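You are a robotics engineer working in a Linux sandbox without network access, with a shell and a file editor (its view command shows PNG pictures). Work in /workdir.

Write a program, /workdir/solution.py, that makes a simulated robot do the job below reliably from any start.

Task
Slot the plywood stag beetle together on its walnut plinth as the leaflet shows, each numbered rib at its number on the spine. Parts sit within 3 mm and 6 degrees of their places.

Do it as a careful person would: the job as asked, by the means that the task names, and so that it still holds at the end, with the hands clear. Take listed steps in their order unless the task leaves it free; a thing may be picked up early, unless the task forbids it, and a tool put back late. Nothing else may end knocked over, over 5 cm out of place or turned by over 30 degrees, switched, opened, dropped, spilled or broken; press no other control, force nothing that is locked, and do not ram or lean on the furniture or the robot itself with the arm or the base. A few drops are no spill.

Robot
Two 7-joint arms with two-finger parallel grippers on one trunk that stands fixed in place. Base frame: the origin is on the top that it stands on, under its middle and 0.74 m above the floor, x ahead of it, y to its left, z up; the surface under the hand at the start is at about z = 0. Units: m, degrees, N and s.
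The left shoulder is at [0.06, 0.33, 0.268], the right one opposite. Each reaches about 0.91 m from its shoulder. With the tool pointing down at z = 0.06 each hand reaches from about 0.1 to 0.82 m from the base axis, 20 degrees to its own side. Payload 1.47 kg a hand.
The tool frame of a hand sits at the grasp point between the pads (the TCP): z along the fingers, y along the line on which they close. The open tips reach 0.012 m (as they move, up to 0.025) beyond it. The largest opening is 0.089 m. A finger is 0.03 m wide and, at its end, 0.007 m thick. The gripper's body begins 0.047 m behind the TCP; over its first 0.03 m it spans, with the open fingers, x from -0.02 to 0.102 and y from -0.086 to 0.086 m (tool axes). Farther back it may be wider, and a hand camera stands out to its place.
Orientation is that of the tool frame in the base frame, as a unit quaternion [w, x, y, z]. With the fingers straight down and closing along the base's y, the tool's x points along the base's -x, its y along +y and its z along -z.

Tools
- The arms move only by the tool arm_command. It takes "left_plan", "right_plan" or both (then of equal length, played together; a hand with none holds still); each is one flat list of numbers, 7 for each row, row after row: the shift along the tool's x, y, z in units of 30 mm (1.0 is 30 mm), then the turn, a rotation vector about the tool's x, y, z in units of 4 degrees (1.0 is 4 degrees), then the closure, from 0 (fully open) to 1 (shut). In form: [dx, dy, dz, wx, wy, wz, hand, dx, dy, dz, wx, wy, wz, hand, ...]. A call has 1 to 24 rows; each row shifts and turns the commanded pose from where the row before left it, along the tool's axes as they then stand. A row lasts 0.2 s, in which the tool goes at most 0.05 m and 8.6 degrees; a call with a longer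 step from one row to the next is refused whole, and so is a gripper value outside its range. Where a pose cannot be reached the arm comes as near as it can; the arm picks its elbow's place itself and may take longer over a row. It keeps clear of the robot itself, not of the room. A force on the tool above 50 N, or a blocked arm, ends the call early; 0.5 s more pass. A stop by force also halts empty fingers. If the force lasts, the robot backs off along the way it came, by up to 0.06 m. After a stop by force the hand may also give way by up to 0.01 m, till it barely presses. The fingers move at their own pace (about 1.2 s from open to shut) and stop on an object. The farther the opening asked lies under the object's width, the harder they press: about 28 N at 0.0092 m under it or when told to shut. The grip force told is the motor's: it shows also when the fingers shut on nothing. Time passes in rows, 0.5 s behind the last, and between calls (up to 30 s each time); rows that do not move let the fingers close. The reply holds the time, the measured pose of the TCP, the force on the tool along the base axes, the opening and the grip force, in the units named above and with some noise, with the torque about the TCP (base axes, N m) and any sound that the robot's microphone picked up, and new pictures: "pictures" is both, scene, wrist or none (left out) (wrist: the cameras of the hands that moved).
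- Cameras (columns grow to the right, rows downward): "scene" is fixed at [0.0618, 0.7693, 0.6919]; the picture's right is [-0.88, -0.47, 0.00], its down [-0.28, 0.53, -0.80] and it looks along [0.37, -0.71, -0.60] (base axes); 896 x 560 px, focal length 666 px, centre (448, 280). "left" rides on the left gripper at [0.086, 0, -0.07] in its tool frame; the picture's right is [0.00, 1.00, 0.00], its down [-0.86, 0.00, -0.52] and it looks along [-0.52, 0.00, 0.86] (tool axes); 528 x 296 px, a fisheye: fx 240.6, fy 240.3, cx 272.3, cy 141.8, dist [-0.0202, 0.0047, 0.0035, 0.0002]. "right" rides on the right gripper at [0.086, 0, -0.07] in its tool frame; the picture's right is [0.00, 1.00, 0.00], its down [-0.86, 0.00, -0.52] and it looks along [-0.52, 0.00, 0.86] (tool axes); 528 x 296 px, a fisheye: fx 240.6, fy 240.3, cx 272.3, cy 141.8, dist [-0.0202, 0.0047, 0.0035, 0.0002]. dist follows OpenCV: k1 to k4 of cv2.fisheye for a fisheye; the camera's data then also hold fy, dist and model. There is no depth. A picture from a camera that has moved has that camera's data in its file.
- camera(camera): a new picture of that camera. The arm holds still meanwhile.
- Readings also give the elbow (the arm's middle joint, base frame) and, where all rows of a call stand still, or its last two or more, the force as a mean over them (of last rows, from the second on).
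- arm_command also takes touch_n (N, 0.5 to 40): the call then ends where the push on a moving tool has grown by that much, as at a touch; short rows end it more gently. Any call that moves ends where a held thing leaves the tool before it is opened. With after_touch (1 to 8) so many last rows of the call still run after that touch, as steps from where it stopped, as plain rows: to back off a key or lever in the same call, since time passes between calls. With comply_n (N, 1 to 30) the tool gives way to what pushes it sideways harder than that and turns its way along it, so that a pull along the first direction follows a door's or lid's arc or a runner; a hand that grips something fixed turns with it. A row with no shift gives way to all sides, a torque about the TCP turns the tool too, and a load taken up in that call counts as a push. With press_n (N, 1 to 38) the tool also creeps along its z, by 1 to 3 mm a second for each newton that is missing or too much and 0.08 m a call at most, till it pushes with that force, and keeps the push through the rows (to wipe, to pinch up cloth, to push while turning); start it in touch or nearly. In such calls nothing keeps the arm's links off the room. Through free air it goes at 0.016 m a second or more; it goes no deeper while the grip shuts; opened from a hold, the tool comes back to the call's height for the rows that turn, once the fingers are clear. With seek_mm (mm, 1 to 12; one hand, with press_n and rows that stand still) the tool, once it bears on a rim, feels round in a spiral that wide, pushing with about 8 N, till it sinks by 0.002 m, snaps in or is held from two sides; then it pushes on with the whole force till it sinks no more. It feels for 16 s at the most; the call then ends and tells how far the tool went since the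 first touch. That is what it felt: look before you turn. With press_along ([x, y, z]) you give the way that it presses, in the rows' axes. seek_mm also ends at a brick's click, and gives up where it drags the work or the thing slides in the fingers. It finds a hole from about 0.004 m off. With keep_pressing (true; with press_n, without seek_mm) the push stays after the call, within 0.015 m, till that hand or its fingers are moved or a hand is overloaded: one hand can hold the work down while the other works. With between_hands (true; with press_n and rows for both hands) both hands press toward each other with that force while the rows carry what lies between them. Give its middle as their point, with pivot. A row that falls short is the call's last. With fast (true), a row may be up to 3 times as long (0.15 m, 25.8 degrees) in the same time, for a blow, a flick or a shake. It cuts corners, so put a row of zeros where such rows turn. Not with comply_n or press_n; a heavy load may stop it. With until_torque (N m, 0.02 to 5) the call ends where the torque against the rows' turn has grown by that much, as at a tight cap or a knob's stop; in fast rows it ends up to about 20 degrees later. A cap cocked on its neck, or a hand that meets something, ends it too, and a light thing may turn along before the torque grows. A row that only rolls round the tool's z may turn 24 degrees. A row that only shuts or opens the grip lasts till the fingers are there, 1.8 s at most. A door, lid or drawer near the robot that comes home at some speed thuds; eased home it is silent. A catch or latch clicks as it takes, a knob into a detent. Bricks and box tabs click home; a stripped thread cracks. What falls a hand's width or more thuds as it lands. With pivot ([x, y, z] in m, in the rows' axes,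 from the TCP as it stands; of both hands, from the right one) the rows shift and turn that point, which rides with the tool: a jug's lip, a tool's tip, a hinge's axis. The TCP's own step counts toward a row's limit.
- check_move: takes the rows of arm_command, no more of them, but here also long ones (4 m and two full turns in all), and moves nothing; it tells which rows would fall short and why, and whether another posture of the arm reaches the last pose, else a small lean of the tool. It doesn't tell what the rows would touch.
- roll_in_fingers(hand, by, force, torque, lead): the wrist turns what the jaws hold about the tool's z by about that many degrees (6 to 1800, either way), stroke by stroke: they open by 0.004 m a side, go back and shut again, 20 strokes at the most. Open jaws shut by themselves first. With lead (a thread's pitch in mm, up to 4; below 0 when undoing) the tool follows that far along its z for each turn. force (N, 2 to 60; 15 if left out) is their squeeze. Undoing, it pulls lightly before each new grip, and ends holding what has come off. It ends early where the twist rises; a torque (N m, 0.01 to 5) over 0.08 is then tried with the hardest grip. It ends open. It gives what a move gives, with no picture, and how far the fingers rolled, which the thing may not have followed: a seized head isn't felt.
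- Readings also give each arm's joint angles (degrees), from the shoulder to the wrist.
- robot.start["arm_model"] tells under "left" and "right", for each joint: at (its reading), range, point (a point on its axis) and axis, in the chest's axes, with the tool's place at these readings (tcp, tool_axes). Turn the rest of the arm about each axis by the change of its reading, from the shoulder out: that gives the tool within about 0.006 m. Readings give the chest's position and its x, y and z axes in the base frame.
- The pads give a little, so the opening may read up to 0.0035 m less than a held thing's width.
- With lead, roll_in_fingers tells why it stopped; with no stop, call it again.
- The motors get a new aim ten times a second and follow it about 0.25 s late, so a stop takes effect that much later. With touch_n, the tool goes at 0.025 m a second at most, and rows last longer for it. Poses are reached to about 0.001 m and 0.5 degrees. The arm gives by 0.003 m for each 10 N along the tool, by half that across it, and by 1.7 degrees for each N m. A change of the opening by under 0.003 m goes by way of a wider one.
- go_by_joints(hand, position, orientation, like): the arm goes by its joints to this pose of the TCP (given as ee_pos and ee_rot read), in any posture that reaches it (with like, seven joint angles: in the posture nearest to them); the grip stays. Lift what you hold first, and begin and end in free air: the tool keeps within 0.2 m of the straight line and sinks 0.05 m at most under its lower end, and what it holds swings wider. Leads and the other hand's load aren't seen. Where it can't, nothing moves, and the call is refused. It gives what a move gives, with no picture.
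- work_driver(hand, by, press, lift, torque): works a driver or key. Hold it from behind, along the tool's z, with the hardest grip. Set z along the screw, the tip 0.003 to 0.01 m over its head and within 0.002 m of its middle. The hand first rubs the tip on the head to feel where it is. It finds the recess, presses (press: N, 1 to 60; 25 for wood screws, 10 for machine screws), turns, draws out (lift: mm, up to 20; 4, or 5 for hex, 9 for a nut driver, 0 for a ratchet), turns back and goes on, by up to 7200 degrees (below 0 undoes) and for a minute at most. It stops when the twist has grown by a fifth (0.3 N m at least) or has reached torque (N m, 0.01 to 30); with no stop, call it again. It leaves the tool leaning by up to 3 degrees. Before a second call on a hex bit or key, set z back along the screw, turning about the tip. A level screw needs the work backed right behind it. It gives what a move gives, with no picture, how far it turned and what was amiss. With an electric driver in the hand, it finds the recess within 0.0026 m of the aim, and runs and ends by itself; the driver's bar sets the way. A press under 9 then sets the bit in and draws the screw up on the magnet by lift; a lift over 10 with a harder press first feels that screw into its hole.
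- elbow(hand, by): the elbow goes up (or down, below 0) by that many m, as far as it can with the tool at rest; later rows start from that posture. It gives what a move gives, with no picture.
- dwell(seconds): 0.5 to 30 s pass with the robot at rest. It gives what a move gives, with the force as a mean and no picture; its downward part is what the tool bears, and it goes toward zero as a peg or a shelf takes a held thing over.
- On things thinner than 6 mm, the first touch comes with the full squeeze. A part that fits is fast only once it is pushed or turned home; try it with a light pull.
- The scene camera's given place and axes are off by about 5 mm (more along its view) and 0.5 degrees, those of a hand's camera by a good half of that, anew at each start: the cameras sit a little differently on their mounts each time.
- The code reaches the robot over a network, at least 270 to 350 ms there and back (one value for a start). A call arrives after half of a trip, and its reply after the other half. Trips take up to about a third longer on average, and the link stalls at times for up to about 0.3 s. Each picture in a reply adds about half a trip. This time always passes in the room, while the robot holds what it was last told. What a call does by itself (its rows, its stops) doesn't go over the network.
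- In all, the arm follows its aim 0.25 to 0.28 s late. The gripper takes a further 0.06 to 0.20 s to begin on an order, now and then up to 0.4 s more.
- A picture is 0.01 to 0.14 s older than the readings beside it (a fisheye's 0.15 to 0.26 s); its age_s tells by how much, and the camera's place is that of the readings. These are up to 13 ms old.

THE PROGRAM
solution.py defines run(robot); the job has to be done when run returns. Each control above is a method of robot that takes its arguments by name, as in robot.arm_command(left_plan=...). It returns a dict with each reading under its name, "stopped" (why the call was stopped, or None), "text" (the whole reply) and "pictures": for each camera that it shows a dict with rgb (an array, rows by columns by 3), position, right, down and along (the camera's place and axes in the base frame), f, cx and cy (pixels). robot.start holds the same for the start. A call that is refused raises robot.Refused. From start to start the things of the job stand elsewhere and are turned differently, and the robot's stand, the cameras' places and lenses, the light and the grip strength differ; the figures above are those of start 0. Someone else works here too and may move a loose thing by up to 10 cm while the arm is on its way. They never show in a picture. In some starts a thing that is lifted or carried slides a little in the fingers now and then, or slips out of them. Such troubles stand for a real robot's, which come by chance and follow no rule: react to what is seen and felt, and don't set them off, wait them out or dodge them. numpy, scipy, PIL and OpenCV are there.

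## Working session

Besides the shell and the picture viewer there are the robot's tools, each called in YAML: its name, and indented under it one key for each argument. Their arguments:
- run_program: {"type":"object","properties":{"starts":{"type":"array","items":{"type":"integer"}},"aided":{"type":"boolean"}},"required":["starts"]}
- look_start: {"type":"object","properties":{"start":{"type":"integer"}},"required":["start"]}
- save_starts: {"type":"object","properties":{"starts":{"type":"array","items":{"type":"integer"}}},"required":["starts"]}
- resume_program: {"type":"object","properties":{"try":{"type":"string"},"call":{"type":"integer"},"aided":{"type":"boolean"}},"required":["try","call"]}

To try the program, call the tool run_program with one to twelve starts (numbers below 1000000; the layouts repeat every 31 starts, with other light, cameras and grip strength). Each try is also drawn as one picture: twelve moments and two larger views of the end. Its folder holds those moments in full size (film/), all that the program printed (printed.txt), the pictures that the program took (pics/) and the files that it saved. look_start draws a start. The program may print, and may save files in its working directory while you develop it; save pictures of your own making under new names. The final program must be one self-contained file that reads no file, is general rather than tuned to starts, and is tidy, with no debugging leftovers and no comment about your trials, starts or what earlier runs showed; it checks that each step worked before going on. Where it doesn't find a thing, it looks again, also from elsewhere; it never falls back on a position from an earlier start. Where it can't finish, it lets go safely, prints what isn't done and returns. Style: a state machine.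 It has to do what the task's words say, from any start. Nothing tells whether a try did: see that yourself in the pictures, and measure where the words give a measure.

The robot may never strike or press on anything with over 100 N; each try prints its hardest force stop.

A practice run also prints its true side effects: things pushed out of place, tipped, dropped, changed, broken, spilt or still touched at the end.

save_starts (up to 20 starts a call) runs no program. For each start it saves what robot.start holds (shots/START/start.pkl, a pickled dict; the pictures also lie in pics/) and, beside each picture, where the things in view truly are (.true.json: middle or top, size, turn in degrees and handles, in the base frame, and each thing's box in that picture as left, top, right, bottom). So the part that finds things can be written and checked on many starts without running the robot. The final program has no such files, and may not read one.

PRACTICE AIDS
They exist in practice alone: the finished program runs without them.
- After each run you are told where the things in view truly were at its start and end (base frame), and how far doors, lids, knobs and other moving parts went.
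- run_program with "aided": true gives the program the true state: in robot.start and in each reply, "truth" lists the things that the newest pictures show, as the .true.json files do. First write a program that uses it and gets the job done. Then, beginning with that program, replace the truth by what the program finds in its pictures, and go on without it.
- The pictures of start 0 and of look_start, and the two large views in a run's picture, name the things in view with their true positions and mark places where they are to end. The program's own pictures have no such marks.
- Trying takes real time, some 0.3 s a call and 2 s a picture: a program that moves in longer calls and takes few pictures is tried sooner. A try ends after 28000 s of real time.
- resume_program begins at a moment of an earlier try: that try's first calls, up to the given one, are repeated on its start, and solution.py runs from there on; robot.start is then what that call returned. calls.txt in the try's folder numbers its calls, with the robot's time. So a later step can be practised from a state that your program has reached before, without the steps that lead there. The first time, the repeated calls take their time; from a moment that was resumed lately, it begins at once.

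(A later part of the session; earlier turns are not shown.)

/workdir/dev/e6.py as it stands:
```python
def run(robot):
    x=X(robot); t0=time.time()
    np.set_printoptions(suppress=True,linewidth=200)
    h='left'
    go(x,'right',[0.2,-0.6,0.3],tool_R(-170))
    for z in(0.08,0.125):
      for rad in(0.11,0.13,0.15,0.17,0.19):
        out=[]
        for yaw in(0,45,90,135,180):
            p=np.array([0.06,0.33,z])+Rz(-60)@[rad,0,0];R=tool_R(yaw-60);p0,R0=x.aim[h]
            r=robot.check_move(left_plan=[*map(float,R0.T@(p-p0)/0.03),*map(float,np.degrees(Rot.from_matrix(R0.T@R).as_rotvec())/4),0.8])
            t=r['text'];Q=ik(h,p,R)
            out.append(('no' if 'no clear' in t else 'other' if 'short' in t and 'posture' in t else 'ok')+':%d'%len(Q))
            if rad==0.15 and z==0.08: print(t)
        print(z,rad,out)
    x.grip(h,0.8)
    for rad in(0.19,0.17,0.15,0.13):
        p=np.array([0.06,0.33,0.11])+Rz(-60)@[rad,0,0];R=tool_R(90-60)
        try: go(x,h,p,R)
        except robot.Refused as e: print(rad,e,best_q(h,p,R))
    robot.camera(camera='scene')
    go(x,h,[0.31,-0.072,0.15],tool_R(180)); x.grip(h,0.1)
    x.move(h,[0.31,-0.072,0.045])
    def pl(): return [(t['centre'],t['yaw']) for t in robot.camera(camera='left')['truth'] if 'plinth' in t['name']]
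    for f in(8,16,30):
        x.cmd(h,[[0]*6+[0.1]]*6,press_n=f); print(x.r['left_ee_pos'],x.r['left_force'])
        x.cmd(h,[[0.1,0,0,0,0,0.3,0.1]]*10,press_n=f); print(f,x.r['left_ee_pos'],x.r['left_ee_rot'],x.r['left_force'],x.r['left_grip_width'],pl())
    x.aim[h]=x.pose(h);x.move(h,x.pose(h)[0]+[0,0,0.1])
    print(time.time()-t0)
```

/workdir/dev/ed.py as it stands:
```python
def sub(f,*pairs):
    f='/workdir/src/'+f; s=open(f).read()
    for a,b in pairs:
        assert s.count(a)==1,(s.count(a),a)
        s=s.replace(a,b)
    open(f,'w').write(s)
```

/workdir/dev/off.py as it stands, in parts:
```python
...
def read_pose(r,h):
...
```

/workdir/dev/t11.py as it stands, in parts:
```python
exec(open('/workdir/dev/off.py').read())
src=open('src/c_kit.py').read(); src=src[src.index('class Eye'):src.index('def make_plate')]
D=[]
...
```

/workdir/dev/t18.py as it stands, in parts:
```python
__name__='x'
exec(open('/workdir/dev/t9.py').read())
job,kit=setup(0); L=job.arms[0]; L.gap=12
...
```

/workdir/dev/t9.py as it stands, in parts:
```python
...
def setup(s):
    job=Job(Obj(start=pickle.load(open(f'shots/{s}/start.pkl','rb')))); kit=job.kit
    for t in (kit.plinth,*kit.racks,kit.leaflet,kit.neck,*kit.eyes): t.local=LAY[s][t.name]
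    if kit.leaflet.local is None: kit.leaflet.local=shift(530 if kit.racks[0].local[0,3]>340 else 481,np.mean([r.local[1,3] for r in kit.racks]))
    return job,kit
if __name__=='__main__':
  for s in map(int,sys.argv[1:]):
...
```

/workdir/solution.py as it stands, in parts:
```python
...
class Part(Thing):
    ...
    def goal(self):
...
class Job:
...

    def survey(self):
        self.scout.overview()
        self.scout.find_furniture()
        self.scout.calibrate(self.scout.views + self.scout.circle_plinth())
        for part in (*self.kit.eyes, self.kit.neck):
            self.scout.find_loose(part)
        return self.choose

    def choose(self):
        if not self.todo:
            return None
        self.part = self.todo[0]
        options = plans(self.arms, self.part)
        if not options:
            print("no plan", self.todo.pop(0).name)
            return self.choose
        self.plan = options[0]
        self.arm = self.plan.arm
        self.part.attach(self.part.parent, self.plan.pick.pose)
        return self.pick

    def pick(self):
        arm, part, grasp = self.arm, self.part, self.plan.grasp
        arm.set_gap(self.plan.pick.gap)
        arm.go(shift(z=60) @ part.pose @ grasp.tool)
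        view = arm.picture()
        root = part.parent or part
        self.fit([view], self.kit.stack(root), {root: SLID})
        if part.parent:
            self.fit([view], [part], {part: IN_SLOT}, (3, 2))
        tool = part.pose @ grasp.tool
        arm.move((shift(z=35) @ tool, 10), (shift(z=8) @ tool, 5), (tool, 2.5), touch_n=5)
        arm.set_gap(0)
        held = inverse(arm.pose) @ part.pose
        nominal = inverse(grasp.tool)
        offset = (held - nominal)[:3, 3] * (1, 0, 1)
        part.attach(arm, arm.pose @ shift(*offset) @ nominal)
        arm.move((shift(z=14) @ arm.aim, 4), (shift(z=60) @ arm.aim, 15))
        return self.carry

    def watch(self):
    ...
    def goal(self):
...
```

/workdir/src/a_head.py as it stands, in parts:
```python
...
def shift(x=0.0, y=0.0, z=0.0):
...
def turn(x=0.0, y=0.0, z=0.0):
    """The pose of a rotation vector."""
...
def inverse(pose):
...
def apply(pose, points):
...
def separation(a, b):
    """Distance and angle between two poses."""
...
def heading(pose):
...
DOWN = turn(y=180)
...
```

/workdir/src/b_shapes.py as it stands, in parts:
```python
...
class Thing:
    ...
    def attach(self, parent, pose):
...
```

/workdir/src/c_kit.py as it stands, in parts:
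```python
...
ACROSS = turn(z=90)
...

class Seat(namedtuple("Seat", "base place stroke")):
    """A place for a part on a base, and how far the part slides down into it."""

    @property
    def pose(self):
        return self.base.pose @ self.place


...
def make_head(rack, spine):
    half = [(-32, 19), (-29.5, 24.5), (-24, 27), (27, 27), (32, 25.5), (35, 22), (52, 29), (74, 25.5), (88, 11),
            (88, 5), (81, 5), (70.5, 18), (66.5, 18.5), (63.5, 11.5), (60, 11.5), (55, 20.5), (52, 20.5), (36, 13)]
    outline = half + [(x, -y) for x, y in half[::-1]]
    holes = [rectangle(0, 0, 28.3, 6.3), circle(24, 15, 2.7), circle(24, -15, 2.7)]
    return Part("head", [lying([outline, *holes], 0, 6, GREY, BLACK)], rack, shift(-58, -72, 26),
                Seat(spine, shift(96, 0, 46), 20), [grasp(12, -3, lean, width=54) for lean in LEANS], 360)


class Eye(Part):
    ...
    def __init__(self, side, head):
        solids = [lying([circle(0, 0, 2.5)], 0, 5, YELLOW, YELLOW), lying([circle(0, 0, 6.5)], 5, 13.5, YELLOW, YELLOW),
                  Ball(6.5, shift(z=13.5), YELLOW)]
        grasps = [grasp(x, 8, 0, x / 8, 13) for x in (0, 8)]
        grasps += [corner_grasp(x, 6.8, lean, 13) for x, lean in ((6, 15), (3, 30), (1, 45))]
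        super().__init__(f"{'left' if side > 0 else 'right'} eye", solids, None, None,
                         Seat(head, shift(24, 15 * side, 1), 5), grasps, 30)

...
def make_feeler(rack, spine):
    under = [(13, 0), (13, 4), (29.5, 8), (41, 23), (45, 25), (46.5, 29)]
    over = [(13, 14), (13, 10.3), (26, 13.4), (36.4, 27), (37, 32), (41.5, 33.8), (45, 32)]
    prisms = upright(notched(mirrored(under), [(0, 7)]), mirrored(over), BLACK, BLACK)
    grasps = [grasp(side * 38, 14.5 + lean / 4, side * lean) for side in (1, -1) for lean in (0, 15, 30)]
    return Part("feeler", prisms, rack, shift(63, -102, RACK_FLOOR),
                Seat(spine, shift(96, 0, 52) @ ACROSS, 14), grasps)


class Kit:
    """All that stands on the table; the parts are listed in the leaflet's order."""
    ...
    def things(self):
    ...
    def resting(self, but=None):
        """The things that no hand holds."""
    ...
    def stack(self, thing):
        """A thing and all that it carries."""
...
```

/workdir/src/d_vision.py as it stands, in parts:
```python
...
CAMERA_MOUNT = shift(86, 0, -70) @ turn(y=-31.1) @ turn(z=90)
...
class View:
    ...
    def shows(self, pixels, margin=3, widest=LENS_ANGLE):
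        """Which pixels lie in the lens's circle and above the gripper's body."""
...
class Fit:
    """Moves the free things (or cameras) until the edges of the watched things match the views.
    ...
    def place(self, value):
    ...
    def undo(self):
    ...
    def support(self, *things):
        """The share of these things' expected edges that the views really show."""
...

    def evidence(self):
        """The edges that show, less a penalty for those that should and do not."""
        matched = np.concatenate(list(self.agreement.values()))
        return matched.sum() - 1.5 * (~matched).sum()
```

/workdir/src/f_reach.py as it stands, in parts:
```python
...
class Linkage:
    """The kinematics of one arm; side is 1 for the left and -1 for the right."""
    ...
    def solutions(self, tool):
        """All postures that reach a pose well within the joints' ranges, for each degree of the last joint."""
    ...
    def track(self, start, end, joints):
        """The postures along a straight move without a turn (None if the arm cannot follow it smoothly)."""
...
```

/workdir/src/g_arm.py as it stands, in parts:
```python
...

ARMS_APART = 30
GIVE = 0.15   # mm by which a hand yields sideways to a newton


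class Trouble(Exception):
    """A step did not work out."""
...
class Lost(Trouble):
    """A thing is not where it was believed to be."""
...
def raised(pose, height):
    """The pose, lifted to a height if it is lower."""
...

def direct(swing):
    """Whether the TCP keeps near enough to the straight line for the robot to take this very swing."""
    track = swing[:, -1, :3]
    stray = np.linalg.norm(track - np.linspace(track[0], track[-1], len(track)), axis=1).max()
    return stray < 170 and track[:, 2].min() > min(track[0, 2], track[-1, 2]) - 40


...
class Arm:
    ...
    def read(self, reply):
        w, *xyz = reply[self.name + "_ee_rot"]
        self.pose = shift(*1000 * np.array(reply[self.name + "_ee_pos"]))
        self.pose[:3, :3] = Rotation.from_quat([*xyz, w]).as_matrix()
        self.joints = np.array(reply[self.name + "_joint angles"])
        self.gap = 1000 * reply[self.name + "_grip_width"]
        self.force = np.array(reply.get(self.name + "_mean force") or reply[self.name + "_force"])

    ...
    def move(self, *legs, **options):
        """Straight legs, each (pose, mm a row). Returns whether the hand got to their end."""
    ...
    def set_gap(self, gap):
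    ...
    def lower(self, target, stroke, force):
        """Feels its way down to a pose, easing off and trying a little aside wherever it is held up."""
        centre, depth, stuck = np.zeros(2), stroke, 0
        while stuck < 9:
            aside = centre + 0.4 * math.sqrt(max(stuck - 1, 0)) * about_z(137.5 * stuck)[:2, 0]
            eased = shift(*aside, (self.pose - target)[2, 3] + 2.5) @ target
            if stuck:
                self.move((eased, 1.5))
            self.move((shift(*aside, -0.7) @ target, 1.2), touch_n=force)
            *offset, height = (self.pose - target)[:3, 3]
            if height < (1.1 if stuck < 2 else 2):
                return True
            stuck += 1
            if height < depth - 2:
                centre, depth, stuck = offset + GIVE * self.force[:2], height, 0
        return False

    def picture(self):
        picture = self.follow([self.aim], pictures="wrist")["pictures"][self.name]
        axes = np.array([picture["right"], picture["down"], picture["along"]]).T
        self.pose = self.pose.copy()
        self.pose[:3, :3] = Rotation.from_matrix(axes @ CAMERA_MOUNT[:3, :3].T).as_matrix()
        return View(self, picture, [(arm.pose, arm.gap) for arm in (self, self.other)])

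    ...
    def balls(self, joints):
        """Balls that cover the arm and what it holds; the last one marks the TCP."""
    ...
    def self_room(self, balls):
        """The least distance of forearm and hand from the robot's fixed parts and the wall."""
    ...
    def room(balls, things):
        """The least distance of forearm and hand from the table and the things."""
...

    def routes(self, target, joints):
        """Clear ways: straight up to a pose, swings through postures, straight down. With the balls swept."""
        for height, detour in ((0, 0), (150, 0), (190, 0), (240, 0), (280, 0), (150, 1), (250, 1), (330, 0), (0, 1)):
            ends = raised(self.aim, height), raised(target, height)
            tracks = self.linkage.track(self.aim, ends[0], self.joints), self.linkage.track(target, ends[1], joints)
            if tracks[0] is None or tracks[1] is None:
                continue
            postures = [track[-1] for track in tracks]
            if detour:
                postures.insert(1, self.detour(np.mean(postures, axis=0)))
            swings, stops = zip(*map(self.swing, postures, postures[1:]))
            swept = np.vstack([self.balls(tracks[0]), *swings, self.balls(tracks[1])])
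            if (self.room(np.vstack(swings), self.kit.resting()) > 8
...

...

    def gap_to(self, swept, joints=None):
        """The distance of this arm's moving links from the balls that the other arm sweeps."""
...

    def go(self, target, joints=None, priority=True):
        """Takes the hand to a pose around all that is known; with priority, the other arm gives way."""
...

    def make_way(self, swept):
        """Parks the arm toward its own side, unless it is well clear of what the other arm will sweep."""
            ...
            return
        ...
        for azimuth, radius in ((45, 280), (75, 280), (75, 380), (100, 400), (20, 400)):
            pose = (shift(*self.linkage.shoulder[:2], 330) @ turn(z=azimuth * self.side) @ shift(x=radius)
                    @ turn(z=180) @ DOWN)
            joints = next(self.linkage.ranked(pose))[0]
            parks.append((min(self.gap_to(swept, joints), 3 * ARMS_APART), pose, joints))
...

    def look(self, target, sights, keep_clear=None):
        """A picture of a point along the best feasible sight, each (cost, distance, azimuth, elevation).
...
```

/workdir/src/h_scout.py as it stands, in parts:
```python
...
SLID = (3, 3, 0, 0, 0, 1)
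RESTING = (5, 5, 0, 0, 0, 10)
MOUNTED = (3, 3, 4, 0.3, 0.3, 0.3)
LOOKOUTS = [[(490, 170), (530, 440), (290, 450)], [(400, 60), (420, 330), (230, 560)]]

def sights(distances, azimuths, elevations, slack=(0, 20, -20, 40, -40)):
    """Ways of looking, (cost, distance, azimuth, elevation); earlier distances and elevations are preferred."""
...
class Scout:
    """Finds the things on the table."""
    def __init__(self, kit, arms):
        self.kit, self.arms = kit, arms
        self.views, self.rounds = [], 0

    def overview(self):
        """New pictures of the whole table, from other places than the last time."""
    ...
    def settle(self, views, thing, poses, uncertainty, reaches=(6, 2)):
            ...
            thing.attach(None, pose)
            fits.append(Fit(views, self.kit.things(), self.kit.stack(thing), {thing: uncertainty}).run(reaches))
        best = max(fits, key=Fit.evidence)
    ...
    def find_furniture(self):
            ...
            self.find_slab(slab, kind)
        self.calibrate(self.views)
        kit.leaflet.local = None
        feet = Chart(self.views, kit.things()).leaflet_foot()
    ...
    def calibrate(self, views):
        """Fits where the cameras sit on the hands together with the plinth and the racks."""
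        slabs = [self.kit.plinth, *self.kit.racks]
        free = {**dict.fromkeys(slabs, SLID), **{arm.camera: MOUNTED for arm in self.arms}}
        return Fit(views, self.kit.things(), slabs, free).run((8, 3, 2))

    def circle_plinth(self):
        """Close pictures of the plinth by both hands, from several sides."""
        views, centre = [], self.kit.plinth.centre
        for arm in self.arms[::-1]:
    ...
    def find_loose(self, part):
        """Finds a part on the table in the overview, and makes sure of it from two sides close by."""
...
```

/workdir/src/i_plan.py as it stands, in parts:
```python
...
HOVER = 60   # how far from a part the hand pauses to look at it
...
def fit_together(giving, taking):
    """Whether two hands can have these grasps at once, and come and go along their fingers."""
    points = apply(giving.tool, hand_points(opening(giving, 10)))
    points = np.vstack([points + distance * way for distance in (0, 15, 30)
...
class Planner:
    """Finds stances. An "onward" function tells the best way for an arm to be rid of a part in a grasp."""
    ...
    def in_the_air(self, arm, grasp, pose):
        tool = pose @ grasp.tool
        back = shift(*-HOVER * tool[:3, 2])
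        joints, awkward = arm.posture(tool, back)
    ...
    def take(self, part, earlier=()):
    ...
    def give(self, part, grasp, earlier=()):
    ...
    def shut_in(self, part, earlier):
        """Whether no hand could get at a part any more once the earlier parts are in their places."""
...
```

```bash
cd /workdir && cat > src/j_job.py <<'EOF'
# ---------------------------------------------------------------- the job

PATIENCE = 9   # troubles put up with on the way from one seated part to the next


class Job:
    """The state machine: each state does one step, checks it, and returns the next state.

    survey > choose > approach > grip > carry > (hand_over > carry) > align > insert > release > verify > choose
    ... > review > finish. A Trouble leads through recover to survey, choose or carry, or at last to give_up.
    """

    def __init__(self, robot):
        self.kit = Kit()
        self.arms = left, right = Arm(robot, self.kit, "left"), Arm(robot, self.kit, "right")
        left.other, right.other = right, left
        self.scout, self.planner = Scout(self.kit, self.arms), Planner(self.kit, self.arms)
        self.todo = list(self.kit.parts)
        self.early = []   # parts to be set aside before the model shuts them in
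        self.part = self.stance = self.grasp = None
        self.surveyed, self.troubles = False, Counter()

    def run(self):
        state = self.survey
        while state:
            try:
                state = state()
            except Trouble as trouble:
                state = self.recover(trouble)

    def earlier(self, part):
        return self.todo[:self.todo.index(part)]

    def resume(self):
        return self.carry if self.part and self.part.held else self.choose

    def recover(self, trouble):
        print("Trouble:", trouble)
        self.troubles[len(self.todo)] += 1
        if isinstance(trouble, Lost):
            self.scout.forget(trouble.thing)
            self.surveyed = False
        elif self.stance:
            self.planner.failures.append(self.stance)
        self.stance = None
        if self.troubles[len(self.todo)] > PATIENCE:
            return self.give_up
        return self.resume if self.surveyed else self.survey

    # ---- fetching a part

    def survey(self):
        self.scout.survey()
        self.surveyed = True
        self.early = [part for part in self.todo[1:] if not part.held and self.planner.shut_in(part, self.earlier(part))]
        return self.resume

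    def choose(self):
        if not self.todo:
            return self.review
        for self.part in (*self.early, self.todo[0]):
            self.stance = self.planner.take(self.part, self.earlier(self.part))
            if self.stance:
                return self.approach
        raise Lost(self.part, "is out of reach")

    def approach(self):
        part, stance = self.part, self.stance
        part.attach(part.parent, stance.pose)
        stance.arm.set_gap(stance.gap)
        stance.arm.hover(stance)
        views = [stance.arm.picture()]
        self.scout.confirm(views, part.root)
        if part.parent and self.scout.fit(views, part, IN_SLOT, (3, 2)).denies(part, 0.35):
            raise Lost(part)
        return self.grip if max(separation(part.pose, stance.pose)) < 5 else self.choose

    def grip(self):
        arm = self.stance.arm
        self.close_on_part(self.stance)
        arm.move((shift(z=14) @ arm.aim, 4), (self.stance.back @ arm.aim, 15))
        return self.carry

    def close_on_part(self, stance):
        arm, part, grasp = stance.arm, self.part, stance.grasp
        tool = part.pose @ grasp.tool
        legs = [(shift(*share * stance.back[:3, 3]) @ tool, pace) for share, pace in ((0.7, 10), (0.15, 5), (0, 2.5))]
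        arrived = arm.move(*legs, touch_n=4)
        if arrived:
            arm.set_gap(0)
        if not arrived or abs(arm.gap - grasp.width) > 2.5:
            arm.set_gap(stance.gap)
            arm.move((stance.back @ tool, 8))
            raise Trouble(f"the {part.name} was not gripped")
        along, _, deep = (inverse(arm.pose) @ tool)[:3, 3]
        part.parent, part.local, self.grasp = arm, shift(along, 0, deep) @ inverse(grasp.tool), grasp

    # ---- putting it in

    def carry(self):
        self.stance = self.planner.give(self.part, self.grasp, self.earlier(self.part))
        if not self.stance:
            raise Trouble(f"the {self.part.name} cannot be put anywhere")
        if self.stance.taker:
            return self.hand_over
        self.stance.arm.hover(self.stance)
        return self.align

    def hand_over(self):
        giver, taker = self.stance, self.stance.taker
        giver.arm.go(giver.tool, giver.joints)
        views = self.scout.watch(giver, self.part) + [giver.arm.picture()]
        taker.arm.set_gap(taker.gap)
        taker.arm.hover(taker, priority=False)
        self.scout.find_in_fingers(views + [taker.arm.picture()], self.part)
        self.close_on_part(taker)
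        giver.arm.set_gap(giver.gap)
        giver.arm.move((giver.back @ giver.arm.aim, 6))
        return self.carry

    def align(self):
        part, stance, base = self.part, self.stance, self.stance.seat.base
        views = self.scout.watch(stance, part) + [stance.arm.picture()]
        self.scout.confirm(views, base.root)
        if base.parent:
            self.scout.fit(views, base, IN_MODEL, (3, 2))
        self.scout.find_in_fingers(views, part)
        if max(separation(inverse(part.local), self.grasp.tool)) > 3.5:
            self.grasp = self.grasp._replace(tool=inverse(part.local))
            return self.carry
        return self.insert

    def seated(self):
        """The pose in its seat that the part is headed for."""
        twins = (self.stance.seat.pose @ symmetry for symmetry in self.part.turns)
        return min(twins, key=lambda twin: separation(twin, self.stance.pose)[1])

    def insert(self):
        arm, seat = self.stance.arm, self.stance.seat
        tool = self.seated() @ inverse(self.part.local)
        arm.move((shift(z=seat.stroke + 10) @ tool, 3), (shift(z=seat.stroke + 3) @ tool, 3))
        if not arm.lower(tool, seat.stroke, seat.force):
            arm.move((shift(z=seat.stroke + 15) @ arm.aim, 4))
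            raise Trouble(f"the {self.part.name} does not go in")
        return self.release

    def release(self):
        arm = self.stance.arm
        self.part.attach(self.stance.seat.base, self.seated())
        arm.set_gap(self.stance.gap)
        arm.move((shift(z=24) @ arm.aim, 6), (shift(z=50) @ arm.aim, 15))
        return self.verify

    def verify(self):
        part, stance = self.part, self.stance
        self.scout.check_seat([arm.picture() for arm in self.arms], part)
        if stance.seat is part.goal:
            part.local = part.goal.place
            self.todo.remove(part)
        if part in self.early:
            self.early.remove(part)
        return self.choose

    # ---- ending

    def review(self):
        views = self.scout.circle_plinth(70)
        self.scout.confirm(views, self.kit.plinth)
        for part in self.kit.parts:
            self.scout.deviation(views, part)
        return self.finish

    def give_up(self):
        return self.finish

    def finish(self):
        for arm in self.arms:
            try:
                arm.go(arm.parking(45, 300))
            except Trouble as trouble:
                print("Trouble:", trouble)
        print("Not done: " + ", ".join(part.name for part in self.todo) if self.todo else "The beetle is complete.")


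def run(robot):
    Job(robot).run()
EOF
python - <<'EOF'
import sys,re; sys.path.insert(0,'dev')
from ed import sub
sub('c_kit.py',('''class Seat(namedtuple("Seat", "base place stroke")):
    """A place for a part on a base, and how far the part slides down into it."""
''','''class Seat(namedtuple("Seat", "base place stroke force", defaults=[3.5])):
    """A place for a part on a base, how far the part slides down into it, and how hard it may be pushed."""
'''),("shift(96, 0, 46), 20)","shift(96, 0, 46), 20, LIGHTLY)"),("15 * side, 1), 5)","15 * side, 1), 5, LIGHTLY)"),("@ ACROSS, 14)","@ ACROSS, 14, LIGHTLY)"),
("LEANS = ","LIGHTLY = 1.5   # newtons; much more ahead of the front legs would lever the tail out of the plinth\nLEANS = "))
sub('g_arm.py',("@ target, 1.2), touch_n=force)","@ target, force / 3), touch_n=force)"),
('''            pose = (shift(*self.linkage.shoulder[:2], 330) @ turn(z=azimuth * self.side) @ shift(x=radius)
                    @ turn(z=180) @ DOWN)
''','''            pose = self.parking(azimuth, radius)
'''),
('''    def make_way(self, swept):''','''    def hover(self, stance, priority=True):
        """Goes to where a stance is drawn back to."""
        pose = stance.back @ stance.tool
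        self.go(pose, self.linkage.track(stance.tool, pose, stance.joints)[-1], priority)

    def parking(self, azimuth, radius):
        return shift(*self.linkage.shoulder[:2], 330) @ turn(z=azimuth * self.side) @ shift(radius) @ turn(x=180)

    def make_way(self, swept):'''))
sub('d_vision.py',('''    def evidence(self):''','''    def denies(self, thing, share):
        """Whether clearly less than this share of a thing's expected edges shows."""
        matched = self.agreement[thing]
        return matched.sum() + 2 < share * len(matched)

    def evidence(self):'''))
sub('i_plan.py',("back = shift(*-HOVER * tool[:3, 2])","back = shift(*-1.5 * HOVER * tool[:3, 2])"),
('''    points = apply(giving.tool, hand_points''','''    if giving.tool[:3, 2] @ taking.tool[:3, 2] > 0.55:
        return False
    points = apply(giving.tool, hand_points'''))
sub('h_scout.py',('''MOUNTED = (3, 3, 4, 0.3, 0.3, 0.3)
''','''MOUNTED = (3.5, 3, 3.5, 0.3, 0.3, 0.3)
IN_SLOT = (0.5, 0.3, 0.2, 2, 0.3, 0.3)
IN_FINGERS = (2, 0.2, 2, 0.5, 3, 0.5)
IN_MODEL = (0.6, 0.6, 0.3, 0.8, 0.4, 0.3)
ANYHOW = (1.5, 1.5, 3, 2, 2, 2)
'''),
('''    def overview(self):''','''    def survey(self):
        self.overview()
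        self.find_furniture()
        if not self.calibrated:
            self.calibrate(self.views + self.circle_plinth(12))
            self.calibrated = True
        for part in reversed(self.kit.parts):
            if not part.known:
                self.find_loose(part)

    def forget(self, thing):
        if isinstance(thing, Part):
            thing.attach(None, None)

    def fit(self, views, thing, uncertainty, reaches=(6, 2)):
        """Fits a thing, with what it carries, from where it is believed to be."""
        return Fit(views, self.kit.things(), self.kit.stack(thing), {thing: uncertainty}).run(reaches)

    def confirm(self, views, thing):
        """Makes sure that a thing on the table has stayed where it was, and refines its pose."""
        fit = self.fit(views, thing, SLID)
        if fit.denies(thing, 0.62):
            fit.undo()
            raise Lost(thing)

    def find_in_fingers(self, views, part):
        self.fit(views, part, IN_FINGERS, (8, 3, 2))

    def deviation(self, views, part):
        believed = part.pose @ shift(*part.middle)
        fit = Fit(views, self.kit.things(), [part], {part: ANYHOW}).run((8, 3, 2))
        found = part.pose
        fit.undo()
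        return fit, found, separation(believed, found @ shift(*part.middle))

    def check_seat(self, views, part):
        fit, found, (distance, angle) = self.deviation(views, part)
        if fit.support() < 0.45 or distance > 2 or angle > 4:
            print("  ?", part.name, "%.2f %.1f %.1f" % (fit.support(), distance, angle))

    def watch(self, stance, part):
        """The other hand's picture, if it can take one, of a held part and of the place where it is to go."""
        arm = stance.arm
        keep_clear = arm.balls([arm.joints, stance.joints])
        target = (apply(stance.pose, part.middle) + part.centre) / 2
        azimuths = heading(stance.pose) + np.array([90, -90])
        try:
            return [arm.other.look(target, sights((190, 240, 300), azimuths, (25, 38, 50), range(-60, 61, 15)), keep_clear)]
        except NoWay:
            print("  no watcher", part.name)
            return []

    def overview(self):'''),
("self.views, self.rounds = [], 0","self.views, self.rounds, self.calibrated = [], 0, False"),
("fits.append(Fit(views, self.kit.things(), self.kit.stack(thing), {thing: uncertainty}).run(reaches))","fits.append(self.fit(views, thing, uncertainty, reaches))"),
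('''        self.calibrate(self.views)
        kit.leaflet.local = None''','''        self.calibrate(self.views)
        kit.leaflet.local = None'''),
("**{arm.camera: MOUNTED for arm in self.arms}}","**{arm.camera: MOUNTED for arm in self.arms if not self.calibrated}}"),
("def circle_plinth(self):","def circle_plinth(self, height):"),
("views, centre = [], self.kit.plinth.centre","views, centre = [], apply(self.kit.plinth.pose, (0, 0, height))"))
EOF
cat > dev/sim.py <<'EOF'
"""kinematic dry run: python dev/sim.py STARTS"""
__name__='x'
exec(open('/workdir/dev/t9.py').read())
import os
class Fake:
    class Refused(Exception): pass
    def __init__(s,start):
        s.start=start; s.t=0; s.n=0
        s.lk={'left':Linkage(1),'right':Linkage(-1)}
        s.q={h:np.array(start[h+'_joint angles']) for h in s.lk}; s.T={h:read_pose(start,h) for h in s.lk}; s.gap={h:88 for h in s.lk}
    def reply(s):
        r={'stopped':None,'pictures':{}}
        for h in s.lk:
            x,y,z,w=Rotation.from_matrix(s.T[h][:3,:3]).as_quat(); C=s.T[h]@CAMERA_MOUNT
            r.update({h+'_ee_rot':[w,x,y,z],h+'_ee_pos':s.T[h][:3,3]/1000,h+'_joint angles':s.q[h],h+'_grip_width':s.gap[h]/1000,h+'_force':[0,0,0]})
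            r['pictures'][h]={**s.start['pictures'][h],'right':C[:3,0],'down':C[:3,1],'along':C[:3,2]}
        return r
    def arm_command(s,**a):
        h='left' if 'left_plan' in a else 'right'; s.t+=0.9
        for row in np.reshape(a[h+'_plan'],(-1,7)):
            T=s.T[h]@shift(*row[:3]*30)@turn(*row[3:6]*4); s.t+=0.2
            if np.abs(row[:6]).max()>1e-6:
                S=s.lk[h].solutions(T); d=np.linalg.norm(S-s.q[h],axis=1)
                if d.min(initial=99)>35: print('  short',job.part and job.part.name,T[:3,3].round()); break
                s.q[h]=S[d.argmin()]; s.T[h]=T
            g=np.interp(-row[6],-np.array((1,0.93,0.8,0.5,0.3,0)),(0,5.9,18.1,44.1,61.9,88.9))
            if g>0: s.gap[h]=g; s.shut=s.__dict__.get('shut',{}); s.shut[h]=0
            elif not s.shut[h]:
                st=job.stance if job.stance.arm.name==h else job.stance.taker; s.gap[h]=st.grasp.width; s.shut[h]=1
        return s.reply()
    def go_by_joints(s,hand,position,orientation,like):
        T=shift(*1000*np.array(position)); T[:3,:3]=Rotation.from_quat([*orientation[1:],orientation[0]]).as_matrix()
        s.t+=1.5+np.abs(s.q[hand]-like).max()/60; s.n+=1
        s.T[hand]=T; s.q[hand]=np.array(like); return s.reply()
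def stub(self,*a):
    self.agreement={t:np.ones(50,bool) for t in self.watched}; return self
Fit.run=stub
def survey(self):
    self.overview(); self.circle_plinth(12)
Scout.survey=survey
_ins=Job.insert
def ins(self):
    st=self.stance
    if st.seat is not self.part.goal: print('  stand',self.part.name,st.arm.name,st.seat.base.name,st.seat.place[:2,3])
    elif st.cost+self.grasp.cost>9: print('  hard',self.part.name,st.arm.name,round(st.cost),st.joints.round())
    return _ins(self)
Job.insert=ins
_ho=Job.hand_over
def ho(self):
    print('  handover',self.part.name,self.stance.arm.name,round(self.stance.cost)); return _ho(self)
Job.hand_over=ho
for s in map(int,sys.argv[1:]):
    job,kit=setup(s); R=Fake(job.arms[0].robot.start)
    for a in job.arms: a.robot=R
    exec(os.environ.get('PRE',''))
    t0=time.time(); print('start',s); job.run(); print('  sim %.0f s, %d swings, cpu %.0f'%(R.t,R.n,time.time()-t0),flush=True)
EOF
python - <<'EOF'
s=open('dev/t9.py').read()
s=s[:s.index("if __name__")].replace("    return job,kit","    for e,x in zip(kit.eyes,(50,95)):\n        if e.local is None: e.parent,e.local=kit.racks[1],shift(x,5,11)\n    return job,kit")
open('dev/t9.py','w').write(s)
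EOF
cat > dev/sims.sh <<'EOF'
export OMP_NUM_THREADS=1 OPENBLAS_NUM_THREADS=1; cd /workdir
(python dev/sim.py $(seq 0 15) > /tmp/a.txt 2>&1 &  python dev/sim.py $(seq 16 30) > /tmp/b.txt 2>&1; wait); cat /tmp/a.txt /tmp/b.txt | tr -s ' ' | tr '\n' ';' | sed 's/start /\n/g; s/The beetle is complete./OK/g'
EOF
OMP_NUM_THREADS=1 python dev/sim.py 0
```

```text
start 0
Trouble: the left arm finds no clear way
Trouble: the left arm finds no clear way
Trouble: the left arm finds no clear way
Trouble: the left arm finds no clear way
Trouble: the left arm finds no clear way
Trouble: the left arm finds no clear way
Trouble: the left arm finds no clear way
Trouble: the left arm finds no clear way
Trouble: the left arm finds no clear way
Trouble: the left arm finds no clear way
Not done: wide leg arch, medium leg arch, narrow leg arch, spine, rib 1, rib 2, rib 3, rib 4, rib 5, rib 6, rib 7, rib 8, neck, left wing rail, right wing rail, head, left eye, right eye, title plate, feeler
  sim 77 s, 19 swings, cpu 10
```

```bash
cd /workdir && cat > /tmp/pre.py <<'EOF'
import traceback
_rec=Job.recover
def rec(self,t):
    traceback.print_exception(t,limit=-4); st=self.stance; print(self.part and self.part.name,[p.name for p in self.early],[(a.joints.round(),a.aim[:3,3].round(),a.gap) for a in self.arms]); 
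    if st: print(st.tool[:3,3],st.joints,st.cost)
    sys.exit()
Job.recover=rec
EOF
PRE="exec(open('/tmp/pre.py').read())" OMP_NUM_THREADS=1 python dev/sim.py 0
```

```text
start 0
title plate ['right eye', 'title plate'] [(array([70., 65., -2., 38., -8., 75., 80.]), array([ 355., -332.,   99.]), 76.0), (array([-45., -39.,   0., 134.,   0.,  85.,   0.]), array([ 258., -528.,  330.]), np.float64(88.9))]
[256.73 363.88  39.26] [ -34.26   -8.92   11.97  162.7  -159.89  -17.98  136.  ] 30.526546784274128Traceback (most recent call last):
  File "/workdir/src/j_job.py", line 27, in run
    state = state()
  File "/workdir/src/j_job.py", line 106, in carry
    self.stance.arm.hover(self.stance)
    ~~~~~~~~~~~~~~~~~~~~~^^^^^^^^^^^^^
  File "/workdir/src/g_arm.py", line 237, in hover
    self.go(pose, self.linkage.track(stance.tool, pose, stance.joints)[-1], priority)
    ~~~~~~~^^^^^^^^^^^^^^^^^^^^^^^^^^^^^^^^^^^^^^^^^^^^^^^^^^^^^^^^^^^^^^^^^^^^^^^^^^
  File "/workdir/src/g_arm.py", line 216, in go
    raise NoWay(f"the {self.name} arm finds no clear way")
x.NoWay: the left arm finds no clear way
```

```bash
cd /workdir && python - <<'EOF'
import sys,re; sys.path.insert(0,'dev')
from ed import sub
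s=open('src/g_arm.py').read()
i=s.index("    def routes(self"); j=s.index("    def gap_to(")
s=s[:i]+'''    def climb(self, pose, joints, height):
        """The pose as near to a height as the arm can lift it, and the postures on the way there."""
        postures = self.linkage.track(pose, raised(pose, height), joints)
        return self.climb(pose, joints, height - 30) if postures is None else (raised(pose, height), postures)

    def routes(self, target, joints):
        """Clear ways: straight up to a pose, swings through postures, straight down. With the balls swept."""
        for height, detours in ROUTES:
            (start, up), (end, down) = self.climb(self.aim, self.joints, height), self.climb(target, joints, height)
            between = ([], [(up[-1] + down[-1]) / 2], [up[-1], down[-1]])[detours]
            postures = [up[-1], *map(tucked, between), down[-1]]
            swings, stops = zip(*map(self.swing, postures, postures[1:]))
            swept = np.vstack([self.balls(up), *swings, self.balls(down)])
            if (self.room(np.vstack(swings), self.kit.resting()) > 8
                    and self.self_room(swept) > min(self.self_room(swept[:1]) - 2, -3)):
                yield (start, end), sum(stops, []), swept

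'''+s[j:]
s=s.replace('''def direct(swing):''','''def tucked(joints):
    """A posture like this one, with the hand upright and high in the middle of the reach."""
    wrist = (math.copysign(165, joints[4]), -70) if abs(joints[4]) > 115 else (0, 70)
    return np.array([np.clip(joints[0] + joints[2], -100, 100), -15, 0, 125, *wrist, joints[6]])


def direct(swing):''').replace("ARMS_APART = 30\n","""ARMS_APART = 30
# to be tried in turn: the height to which the hand rises, and the number of tucked postures on its way
ROUTES = (0, 0), (150, 0), (190, 0), (240, 0), (190, 1), (290, 0), (190, 2), (290, 1), (290, 2), (0, 1), (0, 2)
""")
open('src/g_arm.py','w').write(s)
sub('j_job.py',("""        for self.part in (*self.early, self.todo[0]):
""","""        urgent = [part for part in self.early if self.planner.shut_in(part, self.todo[:1])]
        for self.part in (*urgent, self.todo[0]):
"""))
EOF
time sh dev/sims.sh
```

```text
0; short wide leg arch [461. 227. 110.];Trouble: the wide leg arch was not gripped; short wide leg arch [461. 227. 110.];Trouble: the wide leg arch was not gripped; short wide leg arch [311. -0. 113.]; short wide leg arch [311. -0. 116.]; short wide leg arch [311. -0. 115.]; short wide leg arch [311. -0. 116.]; short wide leg arch [311. -0. 115.]; short wide leg arch [311. -0. 116.]; short wide leg arch [311. -0. 115.]; short wide leg arch [311. -0. 115.]; short wide leg arch [311. -0. 110.]; short medium leg arch [472. 353. 105.];Trouble: the medium leg arch was not gripped; short medium leg arch [472. 353. 105.];Trouble: the medium leg arch was not gripped; short medium leg arch [471. 346. 118.];Trouble: the medium leg arch was not gripped; short medium leg arch [471. 346. 118.];Trouble: the medium leg arch was not gripped; short right wing rail [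 428. -435. 73.];Trouble: the right wing rail was not gripped; short right wing rail [ 428. -435. 73.];Trouble: the right wing rail was not gripped; short right wing rail [ 429. -442. 114.];Trouble: the right wing rail was not gripped; short right wing rail [ 429. -442. 114.];Trouble: the right wing rail was not gripped; short right wing rail [ 431. -450. 68.]; stand title plate right rack of the ribs [63. 58.];Trouble: the right eye is out of reach;Traceback (most recent call last):; File "/workdir/dev/sim.py", line 56, in <module>; t0=time.time(); print('start',s); job.run(); print(' sim %.0f s, %d swings, cpu %.0f'%(R.t,R.n,time.time()-t0),flush=True); ~~~~~~~^^; File "/workdir/src/j_job.py", line 27, in run; state = state(); File "/workdir/src/j_job.py", line 63, in choose; self.stance = self.planner.take(self.part, self.earlier(self.part)); ~~~~~~~~~~~~~~~~~^^^^^^^^^^^^^^^^^^^^^^^^^^^^^^^^^^^^; File "/workdir/src/i_plan.py", line 154, in take; return self.first_good(part, earlier, partial(self.pick, part, part.pose)); ~~~~~~~~~~~~~~~^^^^^^^^^^^^^^^^^^^^^^^^^^^^^^^^^^^^^^^^^^^^^^^^^^^^; File "/workdir/src/i_plan.py", line 148, in first_good; best = min(best, plan(onward)); ~~~~^^^^^^^^; File "/workdir/src/i_plan.py", line 94, in pick; stance = self.stance(arm, part, grasp, pose, (14, 10, 6), shift(z=HOVER)).plus(grasp.cost); ~~~~~~~~~~~^^^^^^^^^^^^^^^^^^^^^^^^^^^^^^^^^^^^^^^^^^^^^^^^^^^^^; File "/workdir/src/i_plan.py", line 77, in stance; for twin in (pose @ symmetry for symmetry in part.turns):; ^^^^^^^^^^^^^^^^^^^^^^^^^^^^^^^^^^^^^^^^^^^^; File "/workdir/src/i_plan.py", line 77, in <genexpr>; for twin in (pose @ symmetry for symmetry in part.turns):; ~~~~~^~~~~~~~~~;ValueError: matmul: Input operand 0 does not have enough dimensions (has 0, gufunc core with signature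 (n?,k),(k,m?)->(n?,m?) requires 1);
16; short wide leg arch [461. 422. 105.];Trouble: the wide leg arch was not gripped; short wide leg arch [461. 422. 105.];Trouble: the wide leg arch was not gripped; short rib 8 [329. 575. 97.];Trouble: the rib 8 was not gripped;Trouble: the right arm finds no clear way;Trouble: the right arm finds no clear way;Trouble: the right arm finds no clear way;Trouble: the right arm finds no clear way; stand left wing rail left rack of the spine [-62. 55.];Trouble: the left arm finds no clear way;Trouble: the left arm finds no clear way;Trouble: the left arm finds no clear way;Trouble: the left arm finds no clear way; stand head left rack of the spine [-58. -72.];OK; sim 1027 s, 125 swings, cpu 16;
17; short wide leg arch [465. 429. 110.];Trouble: the wide leg arch was not gripped; short wide leg arch [465. 429. 110.];Trouble: the wide leg arch was not gripped; short narrow leg arch [425. 422. 67.]; no watcher spine; short rib 3 [365. 532. 55.]; short rib 6 [399. 533. 87.];Trouble: the rib 6 was not gripped; short rib 6 [399. 533. 87.];Trouble: the rib 6 was not gripped; short neck [168. 374. 37.];Trouble: the left arm finds no clear way;Trouble: the left arm finds no clear way;Trouble: the left arm finds no clear way;Trouble: the left arm finds no clear way;Trouble: the left arm finds no clear way;Trouble: the left arm finds no clear way;Trouble: the left arm finds no clear way;Trouble: the left arm finds no clear way;Trouble: the left arm finds no clear way;Trouble: the left arm finds no clear way;Not done: neck, left wing rail, right wing rail, head, left eye, right eye, title plate, feeler; sim 597 s, 74 swings, cpu 21;
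18; short narrow leg arch [430. 417. 90.];Trouble: the narrow leg arch was not gripped; short narrow leg arch [430. 417. 90.];Trouble: the narrow leg arch was not gripped; short rib 3 [375. 559. 79.];Trouble: the rib 3 was not gripped; short rib 3 [375. 559. 79.];Trouble: the rib 3 was not gripped; short rib 3 [374. 517. 55.]; short head [106. 99. 136.]; short head [106. 99. 137.]; short head [106. 99. 137.]; short head [106. 99. 136.]; short head [106. 100. 138.]; short head [105. 99. 137.]; short head [106. 99. 136.]; short head [105. 100. 139.]; short head [105. 98. 136.]; short head [105. 98. 136.]; short head [107. 100. 138.];Trouble: the head does not go in; short head [106. 99. 136.]; short head [106. 99. 137.]; short head [106. 99. 137.]; short head [106. 99. 136.]; short head [106. 100. 138.]; short head [105. 99. 137.]; short head [106. 99. 136.]; short head [105. 100. 139.]; short head [105. 98. 136.]; short head [105. 98. 136.]; short head [107. 100. 138.];Trouble: the head does not go in; hard head right 12 [ 83. 3. 1. 135. -0. 42. 78.]; short head [106. 99. 136.]; short head [106. 99. 137.]; short head [106. 99. 137.]; short head [106. 99. 136.]; short head [106. 100. 138.]; short head [105. 99. 137.]; short head [106. 99. 136.]; short head [105. 100. 139.]; short head [105. 98. 136.]; short head [105. 98. 136.]; short head [107. 100. 138.];Trouble: the head does not go in; hard head right 18 [ 83. 3. 1. 135. -0. 42. 78.]; short head [106. 99. 136.]; short head [106. 99. 137.]; short head [106. 99. 137.]; short head [106. 99. 136.]; short head [106. 100. 138.]; short head [105. 99. 137.]; short head [106. 99. 136.]; short head [105. 100. 139.]; short head [105. 98. 136.]; short head [105. 98. 136.]; short head [107. 100. 138.];Trouble: the head does not go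 in; stand head right rack of the spine [-58. -72.]; short head [106. 99. 136.]; short head [106. 99. 137.]; short head [106. 99. 137.]; short head [106. 99. 136.]; short head [106. 100. 138.]; short head [105. 99. 137.]; short head [106. 99. 136.]; short head [105. 100. 139.]; short head [105. 98. 136.]; short head [105. 98. 136.]; short head [107. 100. 138.];Trouble: the head does not go in; short head [106. 99. 136.]; short head [106. 99. 137.]; short head [106. 99. 137.]; short head [106. 99. 136.]; short head [106. 100. 138.]; short head [105. 99. 137.]; short head [106. 99. 136.]; short head [105. 100. 139.]; short head [105. 98. 136.]; short head [105. 98. 136.]; short head [107. 100. 138.];Trouble: the head does not go in; hard head right 12 [ 83. 3. 1. 135. -0. 42. -102.]; short head [106. 99. 136.]; short head [106. 99. 137.]; short head [106. 99. 137.]; short head [106. 99. 136.]; short head [106. 100. 138.]; short head [105. 99. 137.]; short head [106. 99. 136.]; short head [105. 100. 139.]; short head [105. 98. 136.]; short head [105. 98. 136.]; short head [107. 100. 138.];Trouble: the head does not go in; hard head right 18 [ 83. 3. 1. 135. -0. 42. -102.]; short head [106. 99. 136.]; short head [106. 99. 137.]; short head [106. 99. 137.]; short head [106. 99. 136.]; short head [106. 100. 138.]; short head [105. 99. 137.]; short head [106. 99. 136.]; short head [105. 100. 139.]; short head [105. 98. 136.]; short head [105. 98. 136.]; short head [107. 100. 138.];Trouble: the head does not go in; stand head right rack of the spine [-58. -72.]; short right eye [ 92. 113. 161.]; short right eye [ 92. 113. 159.]; short right eye [ 92. 113. 161.]; short right eye [ 92. 113. 160.]; short right eye [ 92. 113. 161.]; short right eye [ 92. 113. 160.]; short right eye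 [ 92. 113. 160.]; short right eye [ 92. 113. 161.]; short right eye [ 92. 113. 159.]; short right eye [ 92. 113. 161.]; short right eye [ 92. 113. 160.]; short right eye [ 92. 113. 161.]; short right eye [ 92. 113. 160.]; short right eye [ 92. 113. 160.];Trouble: the right arm finds no clear way; short right eye [ 92. 113. 160.]; short right eye [ 92. 113. 161.]; short right eye [ 92. 113. 160.]; short right eye [ 92. 113. 160.]; short right eye [ 92. 113. 161.]; short right eye [ 92. 113. 159.]; short right eye [ 92. 113. 161.]; short right eye [ 92. 113. 160.]; short right eye [ 92. 113. 161.]; short right eye [ 92. 113. 160.]; short right eye [ 92. 113. 160.];Trouble: the right arm finds no clear way; short right eye [ 92. 113. 161.]; short right eye [ 92. 113. 160.]; short right eye [ 92. 113. 161.]; short right eye [ 92. 113. 160.]; short right eye [ 92. 113. 160.]; short right eye [ 92. 113. 161.]; short right eye [ 92. 113. 159.]; short right eye [ 92. 113. 161.]; short right eye [ 92. 113. 160.]; short right eye [ 92. 113. 161.]; short right eye [ 92. 113. 160.]; short right eye [ 92. 113. 160.];Trouble: the right arm finds no clear way; short right eye [ 92. 113. 161.]; short right eye [ 92. 113. 159.]; short right eye [ 92. 113. 161.]; short right eye [ 92. 113. 160.]; short right eye [ 92. 113. 161.]; short right eye [ 92. 113. 160.]; short right eye [ 92. 113. 160.]; short right eye [ 92. 113. 161.]; short right eye [ 92. 113. 159.]; short right eye [ 92. 113. 161.]; short right eye [ 92. 113. 160.]; short right eye [ 92. 113. 161.]; short right eye [ 92. 113. 160.]; short right eye [ 92. 113. 160.];Trouble: the right arm finds no clear way; short right eye [ 92. 113. 160.]; short right eye [ 92. 113. 161.]; short right eye [ 92. 113. 160.]; short right eye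 [ 92. 113. 160.]; short right eye [ 92. 113. 161.]; short right eye [ 92. 113. 159.]; short right eye [ 92. 113. 161.]; short right eye [ 92. 113. 160.]; short right eye [ 92. 113. 161.]; short right eye [ 92. 113. 160.]; short right eye [ 92. 113. 160.];Trouble: the right arm finds no clear way; short right eye [ 92. 113. 161.]; short right eye [ 92. 113. 160.]; short right eye [ 92. 113. 161.]; short right eye [ 92. 113. 160.]; short right eye [ 92. 113. 160.]; short right eye [ 92. 113. 161.]; short right eye [ 92. 113. 159.]; short right eye [ 92. 113. 161.]; short right eye [ 92. 113. 160.]; short right eye [ 92. 113. 161.]; short right eye [ 92. 113. 160.]; short right eye [ 92. 113. 160.];Trouble: the right arm finds no clear way; short right eye [ 92. 113. 161.]; short right eye [ 92. 113. 159.]; short right eye [ 92. 113. 161.]; short right eye [ 92. 113. 160.]; short right eye [ 92. 113. 161.]; short right eye [ 92. 113. 160.]; short right eye [ 92. 113. 160.]; short right eye [ 92. 113. 161.]; short right eye [ 92. 113. 159.]; short right eye [ 92. 113. 161.]; short right eye [ 92. 113. 160.]; short right eye [ 92. 113. 161.]; short right eye [ 92. 113. 160.]; short right eye [ 92. 113. 160.];Trouble: the right arm finds no clear way; short right eye [ 92. 113. 160.]; short right eye [ 92. 113. 161.]; short right eye [ 92. 113. 160.]; short right eye [ 92. 113. 160.]; short right eye [ 92. 113. 161.]; short right eye [ 92. 113. 159.]; short right eye [ 92. 113. 161.]; short right eye [ 92. 113. 160.]; short right eye [ 92. 113. 161.]; short right eye [ 92. 113. 160.]; short right eye [ 92. 113. 160.];Trouble: the right arm finds no clear way; short right eye [ 92. 113. 161.]; short right eye [ 92. 113. 160.]; short right eye [ 92. 113. 161.]; short right eye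 [ 92. 113. 160.]; short right eye [ 92. 113. 160.]; short right eye [ 92. 113. 161.]; short right eye [ 92. 113. 159.]; short right eye [ 92. 113. 161.]; short right eye [ 92. 113. 160.]; short right eye [ 92. 113. 161.]; short right eye [ 92. 113. 160.]; short right eye [ 92. 113. 160.];Trouble: the right arm finds no clear way; short right eye [ 92. 113. 161.]; short right eye [ 92. 113. 159.]; short right eye [ 92. 113. 161.]; short right eye [ 92. 113. 160.]; short right eye [ 92. 113. 161.]; short right eye [ 92. 113. 160.]; short right eye [ 92. 113. 160.]; short right eye [ 92. 113. 161.]; short right eye [ 92. 113. 159.]; short right eye [ 92. 113. 161.]; short right eye [ 92. 113. 160.]; short right eye [ 92. 113. 161.]; short right eye [ 92. 113. 160.]; short right eye [ 92. 113. 160.];Trouble: the right arm finds no clear way;Not done: right eye, title plate, feeler; sim 2225 s, 413 swings, cpu 13;
19; short narrow leg arch [421. 478. 118.];Trouble: the narrow leg arch was not gripped;Trouble: the right arm finds no clear way;Trouble: the right arm finds no clear way;Trouble: the right arm finds no clear way;Trouble: the right arm finds no clear way; stand spine left rack of the spine [ 2. 100.]; no watcher spine; short rib 3 [363. 577. 79.];Trouble: the rib 3 was not gripped; short rib 8 [329. 577. 54.];Trouble: the rib 8 was not gripped; short rib 8 [329. 577. 54.];Trouble: the rib 8 was not gripped;OK; sim 931 s, 105 swings, cpu 10;
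20; short wide leg arch [471. 418. 119.];Trouble: the wide leg arch was not gripped; short wide leg arch [471. 418. 119.];Trouble: the wide leg arch was not gripped; short wide leg arch [471. 412. 118.];Trouble: the wide leg arch was not gripped; short narrow leg arch [325. 130. 177.]; short rib 3 [377. 526. 60.];Trouble: the rib 3 was not gripped; short rib 3 [377. 526. 60.];Trouble: the rib 3 was not gripped; short rib 3 [378. 568. 88.];Trouble: the rib 3 was not gripped; short rib 3 [378. 568. 88.];Trouble: the rib 3 was not gripped;Trouble: the neck is out of reach;Traceback (most recent call last):; File "/workdir/dev/sim.py", line 56, in <module>; t0=time.time(); print('start',s); job.run(); print(' sim %.0f s, %d swings, cpu %.0f'%(R.t,R.n,time.time()-t0),flush=True); ~~~~~~~^^; File "/workdir/src/j_job.py", line 27, in run; state = state(); File "/workdir/src/j_job.py", line 63, in choose; self.stance = self.planner.take(self.part, self.earlier(self.part)); ~~~~~~~~~~~~~~~~~^^^^^^^^^^^^^^^^^^^^^^^^^^^^^^^^^^^^; File "/workdir/src/i_plan.py", line 154, in take; return self.first_good(part, earlier, partial(self.pick, part, part.pose)); ~~~~~~~~~~~~~~~^^^^^^^^^^^^^^^^^^^^^^^^^^^^^^^^^^^^^^^^^^^^^^^^^^^^; File "/workdir/src/i_plan.py", line 148, in first_good; best = min(best, plan(onward)); ~~~~^^^^^^^^; File "/workdir/src/i_plan.py", line 94, in pick; stance = self.stance(arm, part, grasp, pose, (14, 10, 6), shift(z=HOVER)).plus(grasp.cost); ~~~~~~~~~~~^^^^^^^^^^^^^^^^^^^^^^^^^^^^^^^^^^^^^^^^^^^^^^^^^^^^^; File "/workdir/src/i_plan.py", line 77, in stance; for twin in (pose @ symmetry for symmetry in part.turns):; ^^^^^^^^^^^^^^^^^^^^^^^^^^^^^^^^^^^^^^^^^^^^; File "/workdir/src/i_plan.py", line 77, in <genexpr>; for twin in (pose @ symmetry for symmetry in part.turns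):; ~~~~~^~~~~~~~~~;ValueError: matmul: Input operand 0 does not have enough dimensions (has 0, gufunc core with signature (n?,k),(k,m?)->(n?,m?) requires 1);
real	2m23.173s
user	4m7.288s
sys	0m0.563s
```

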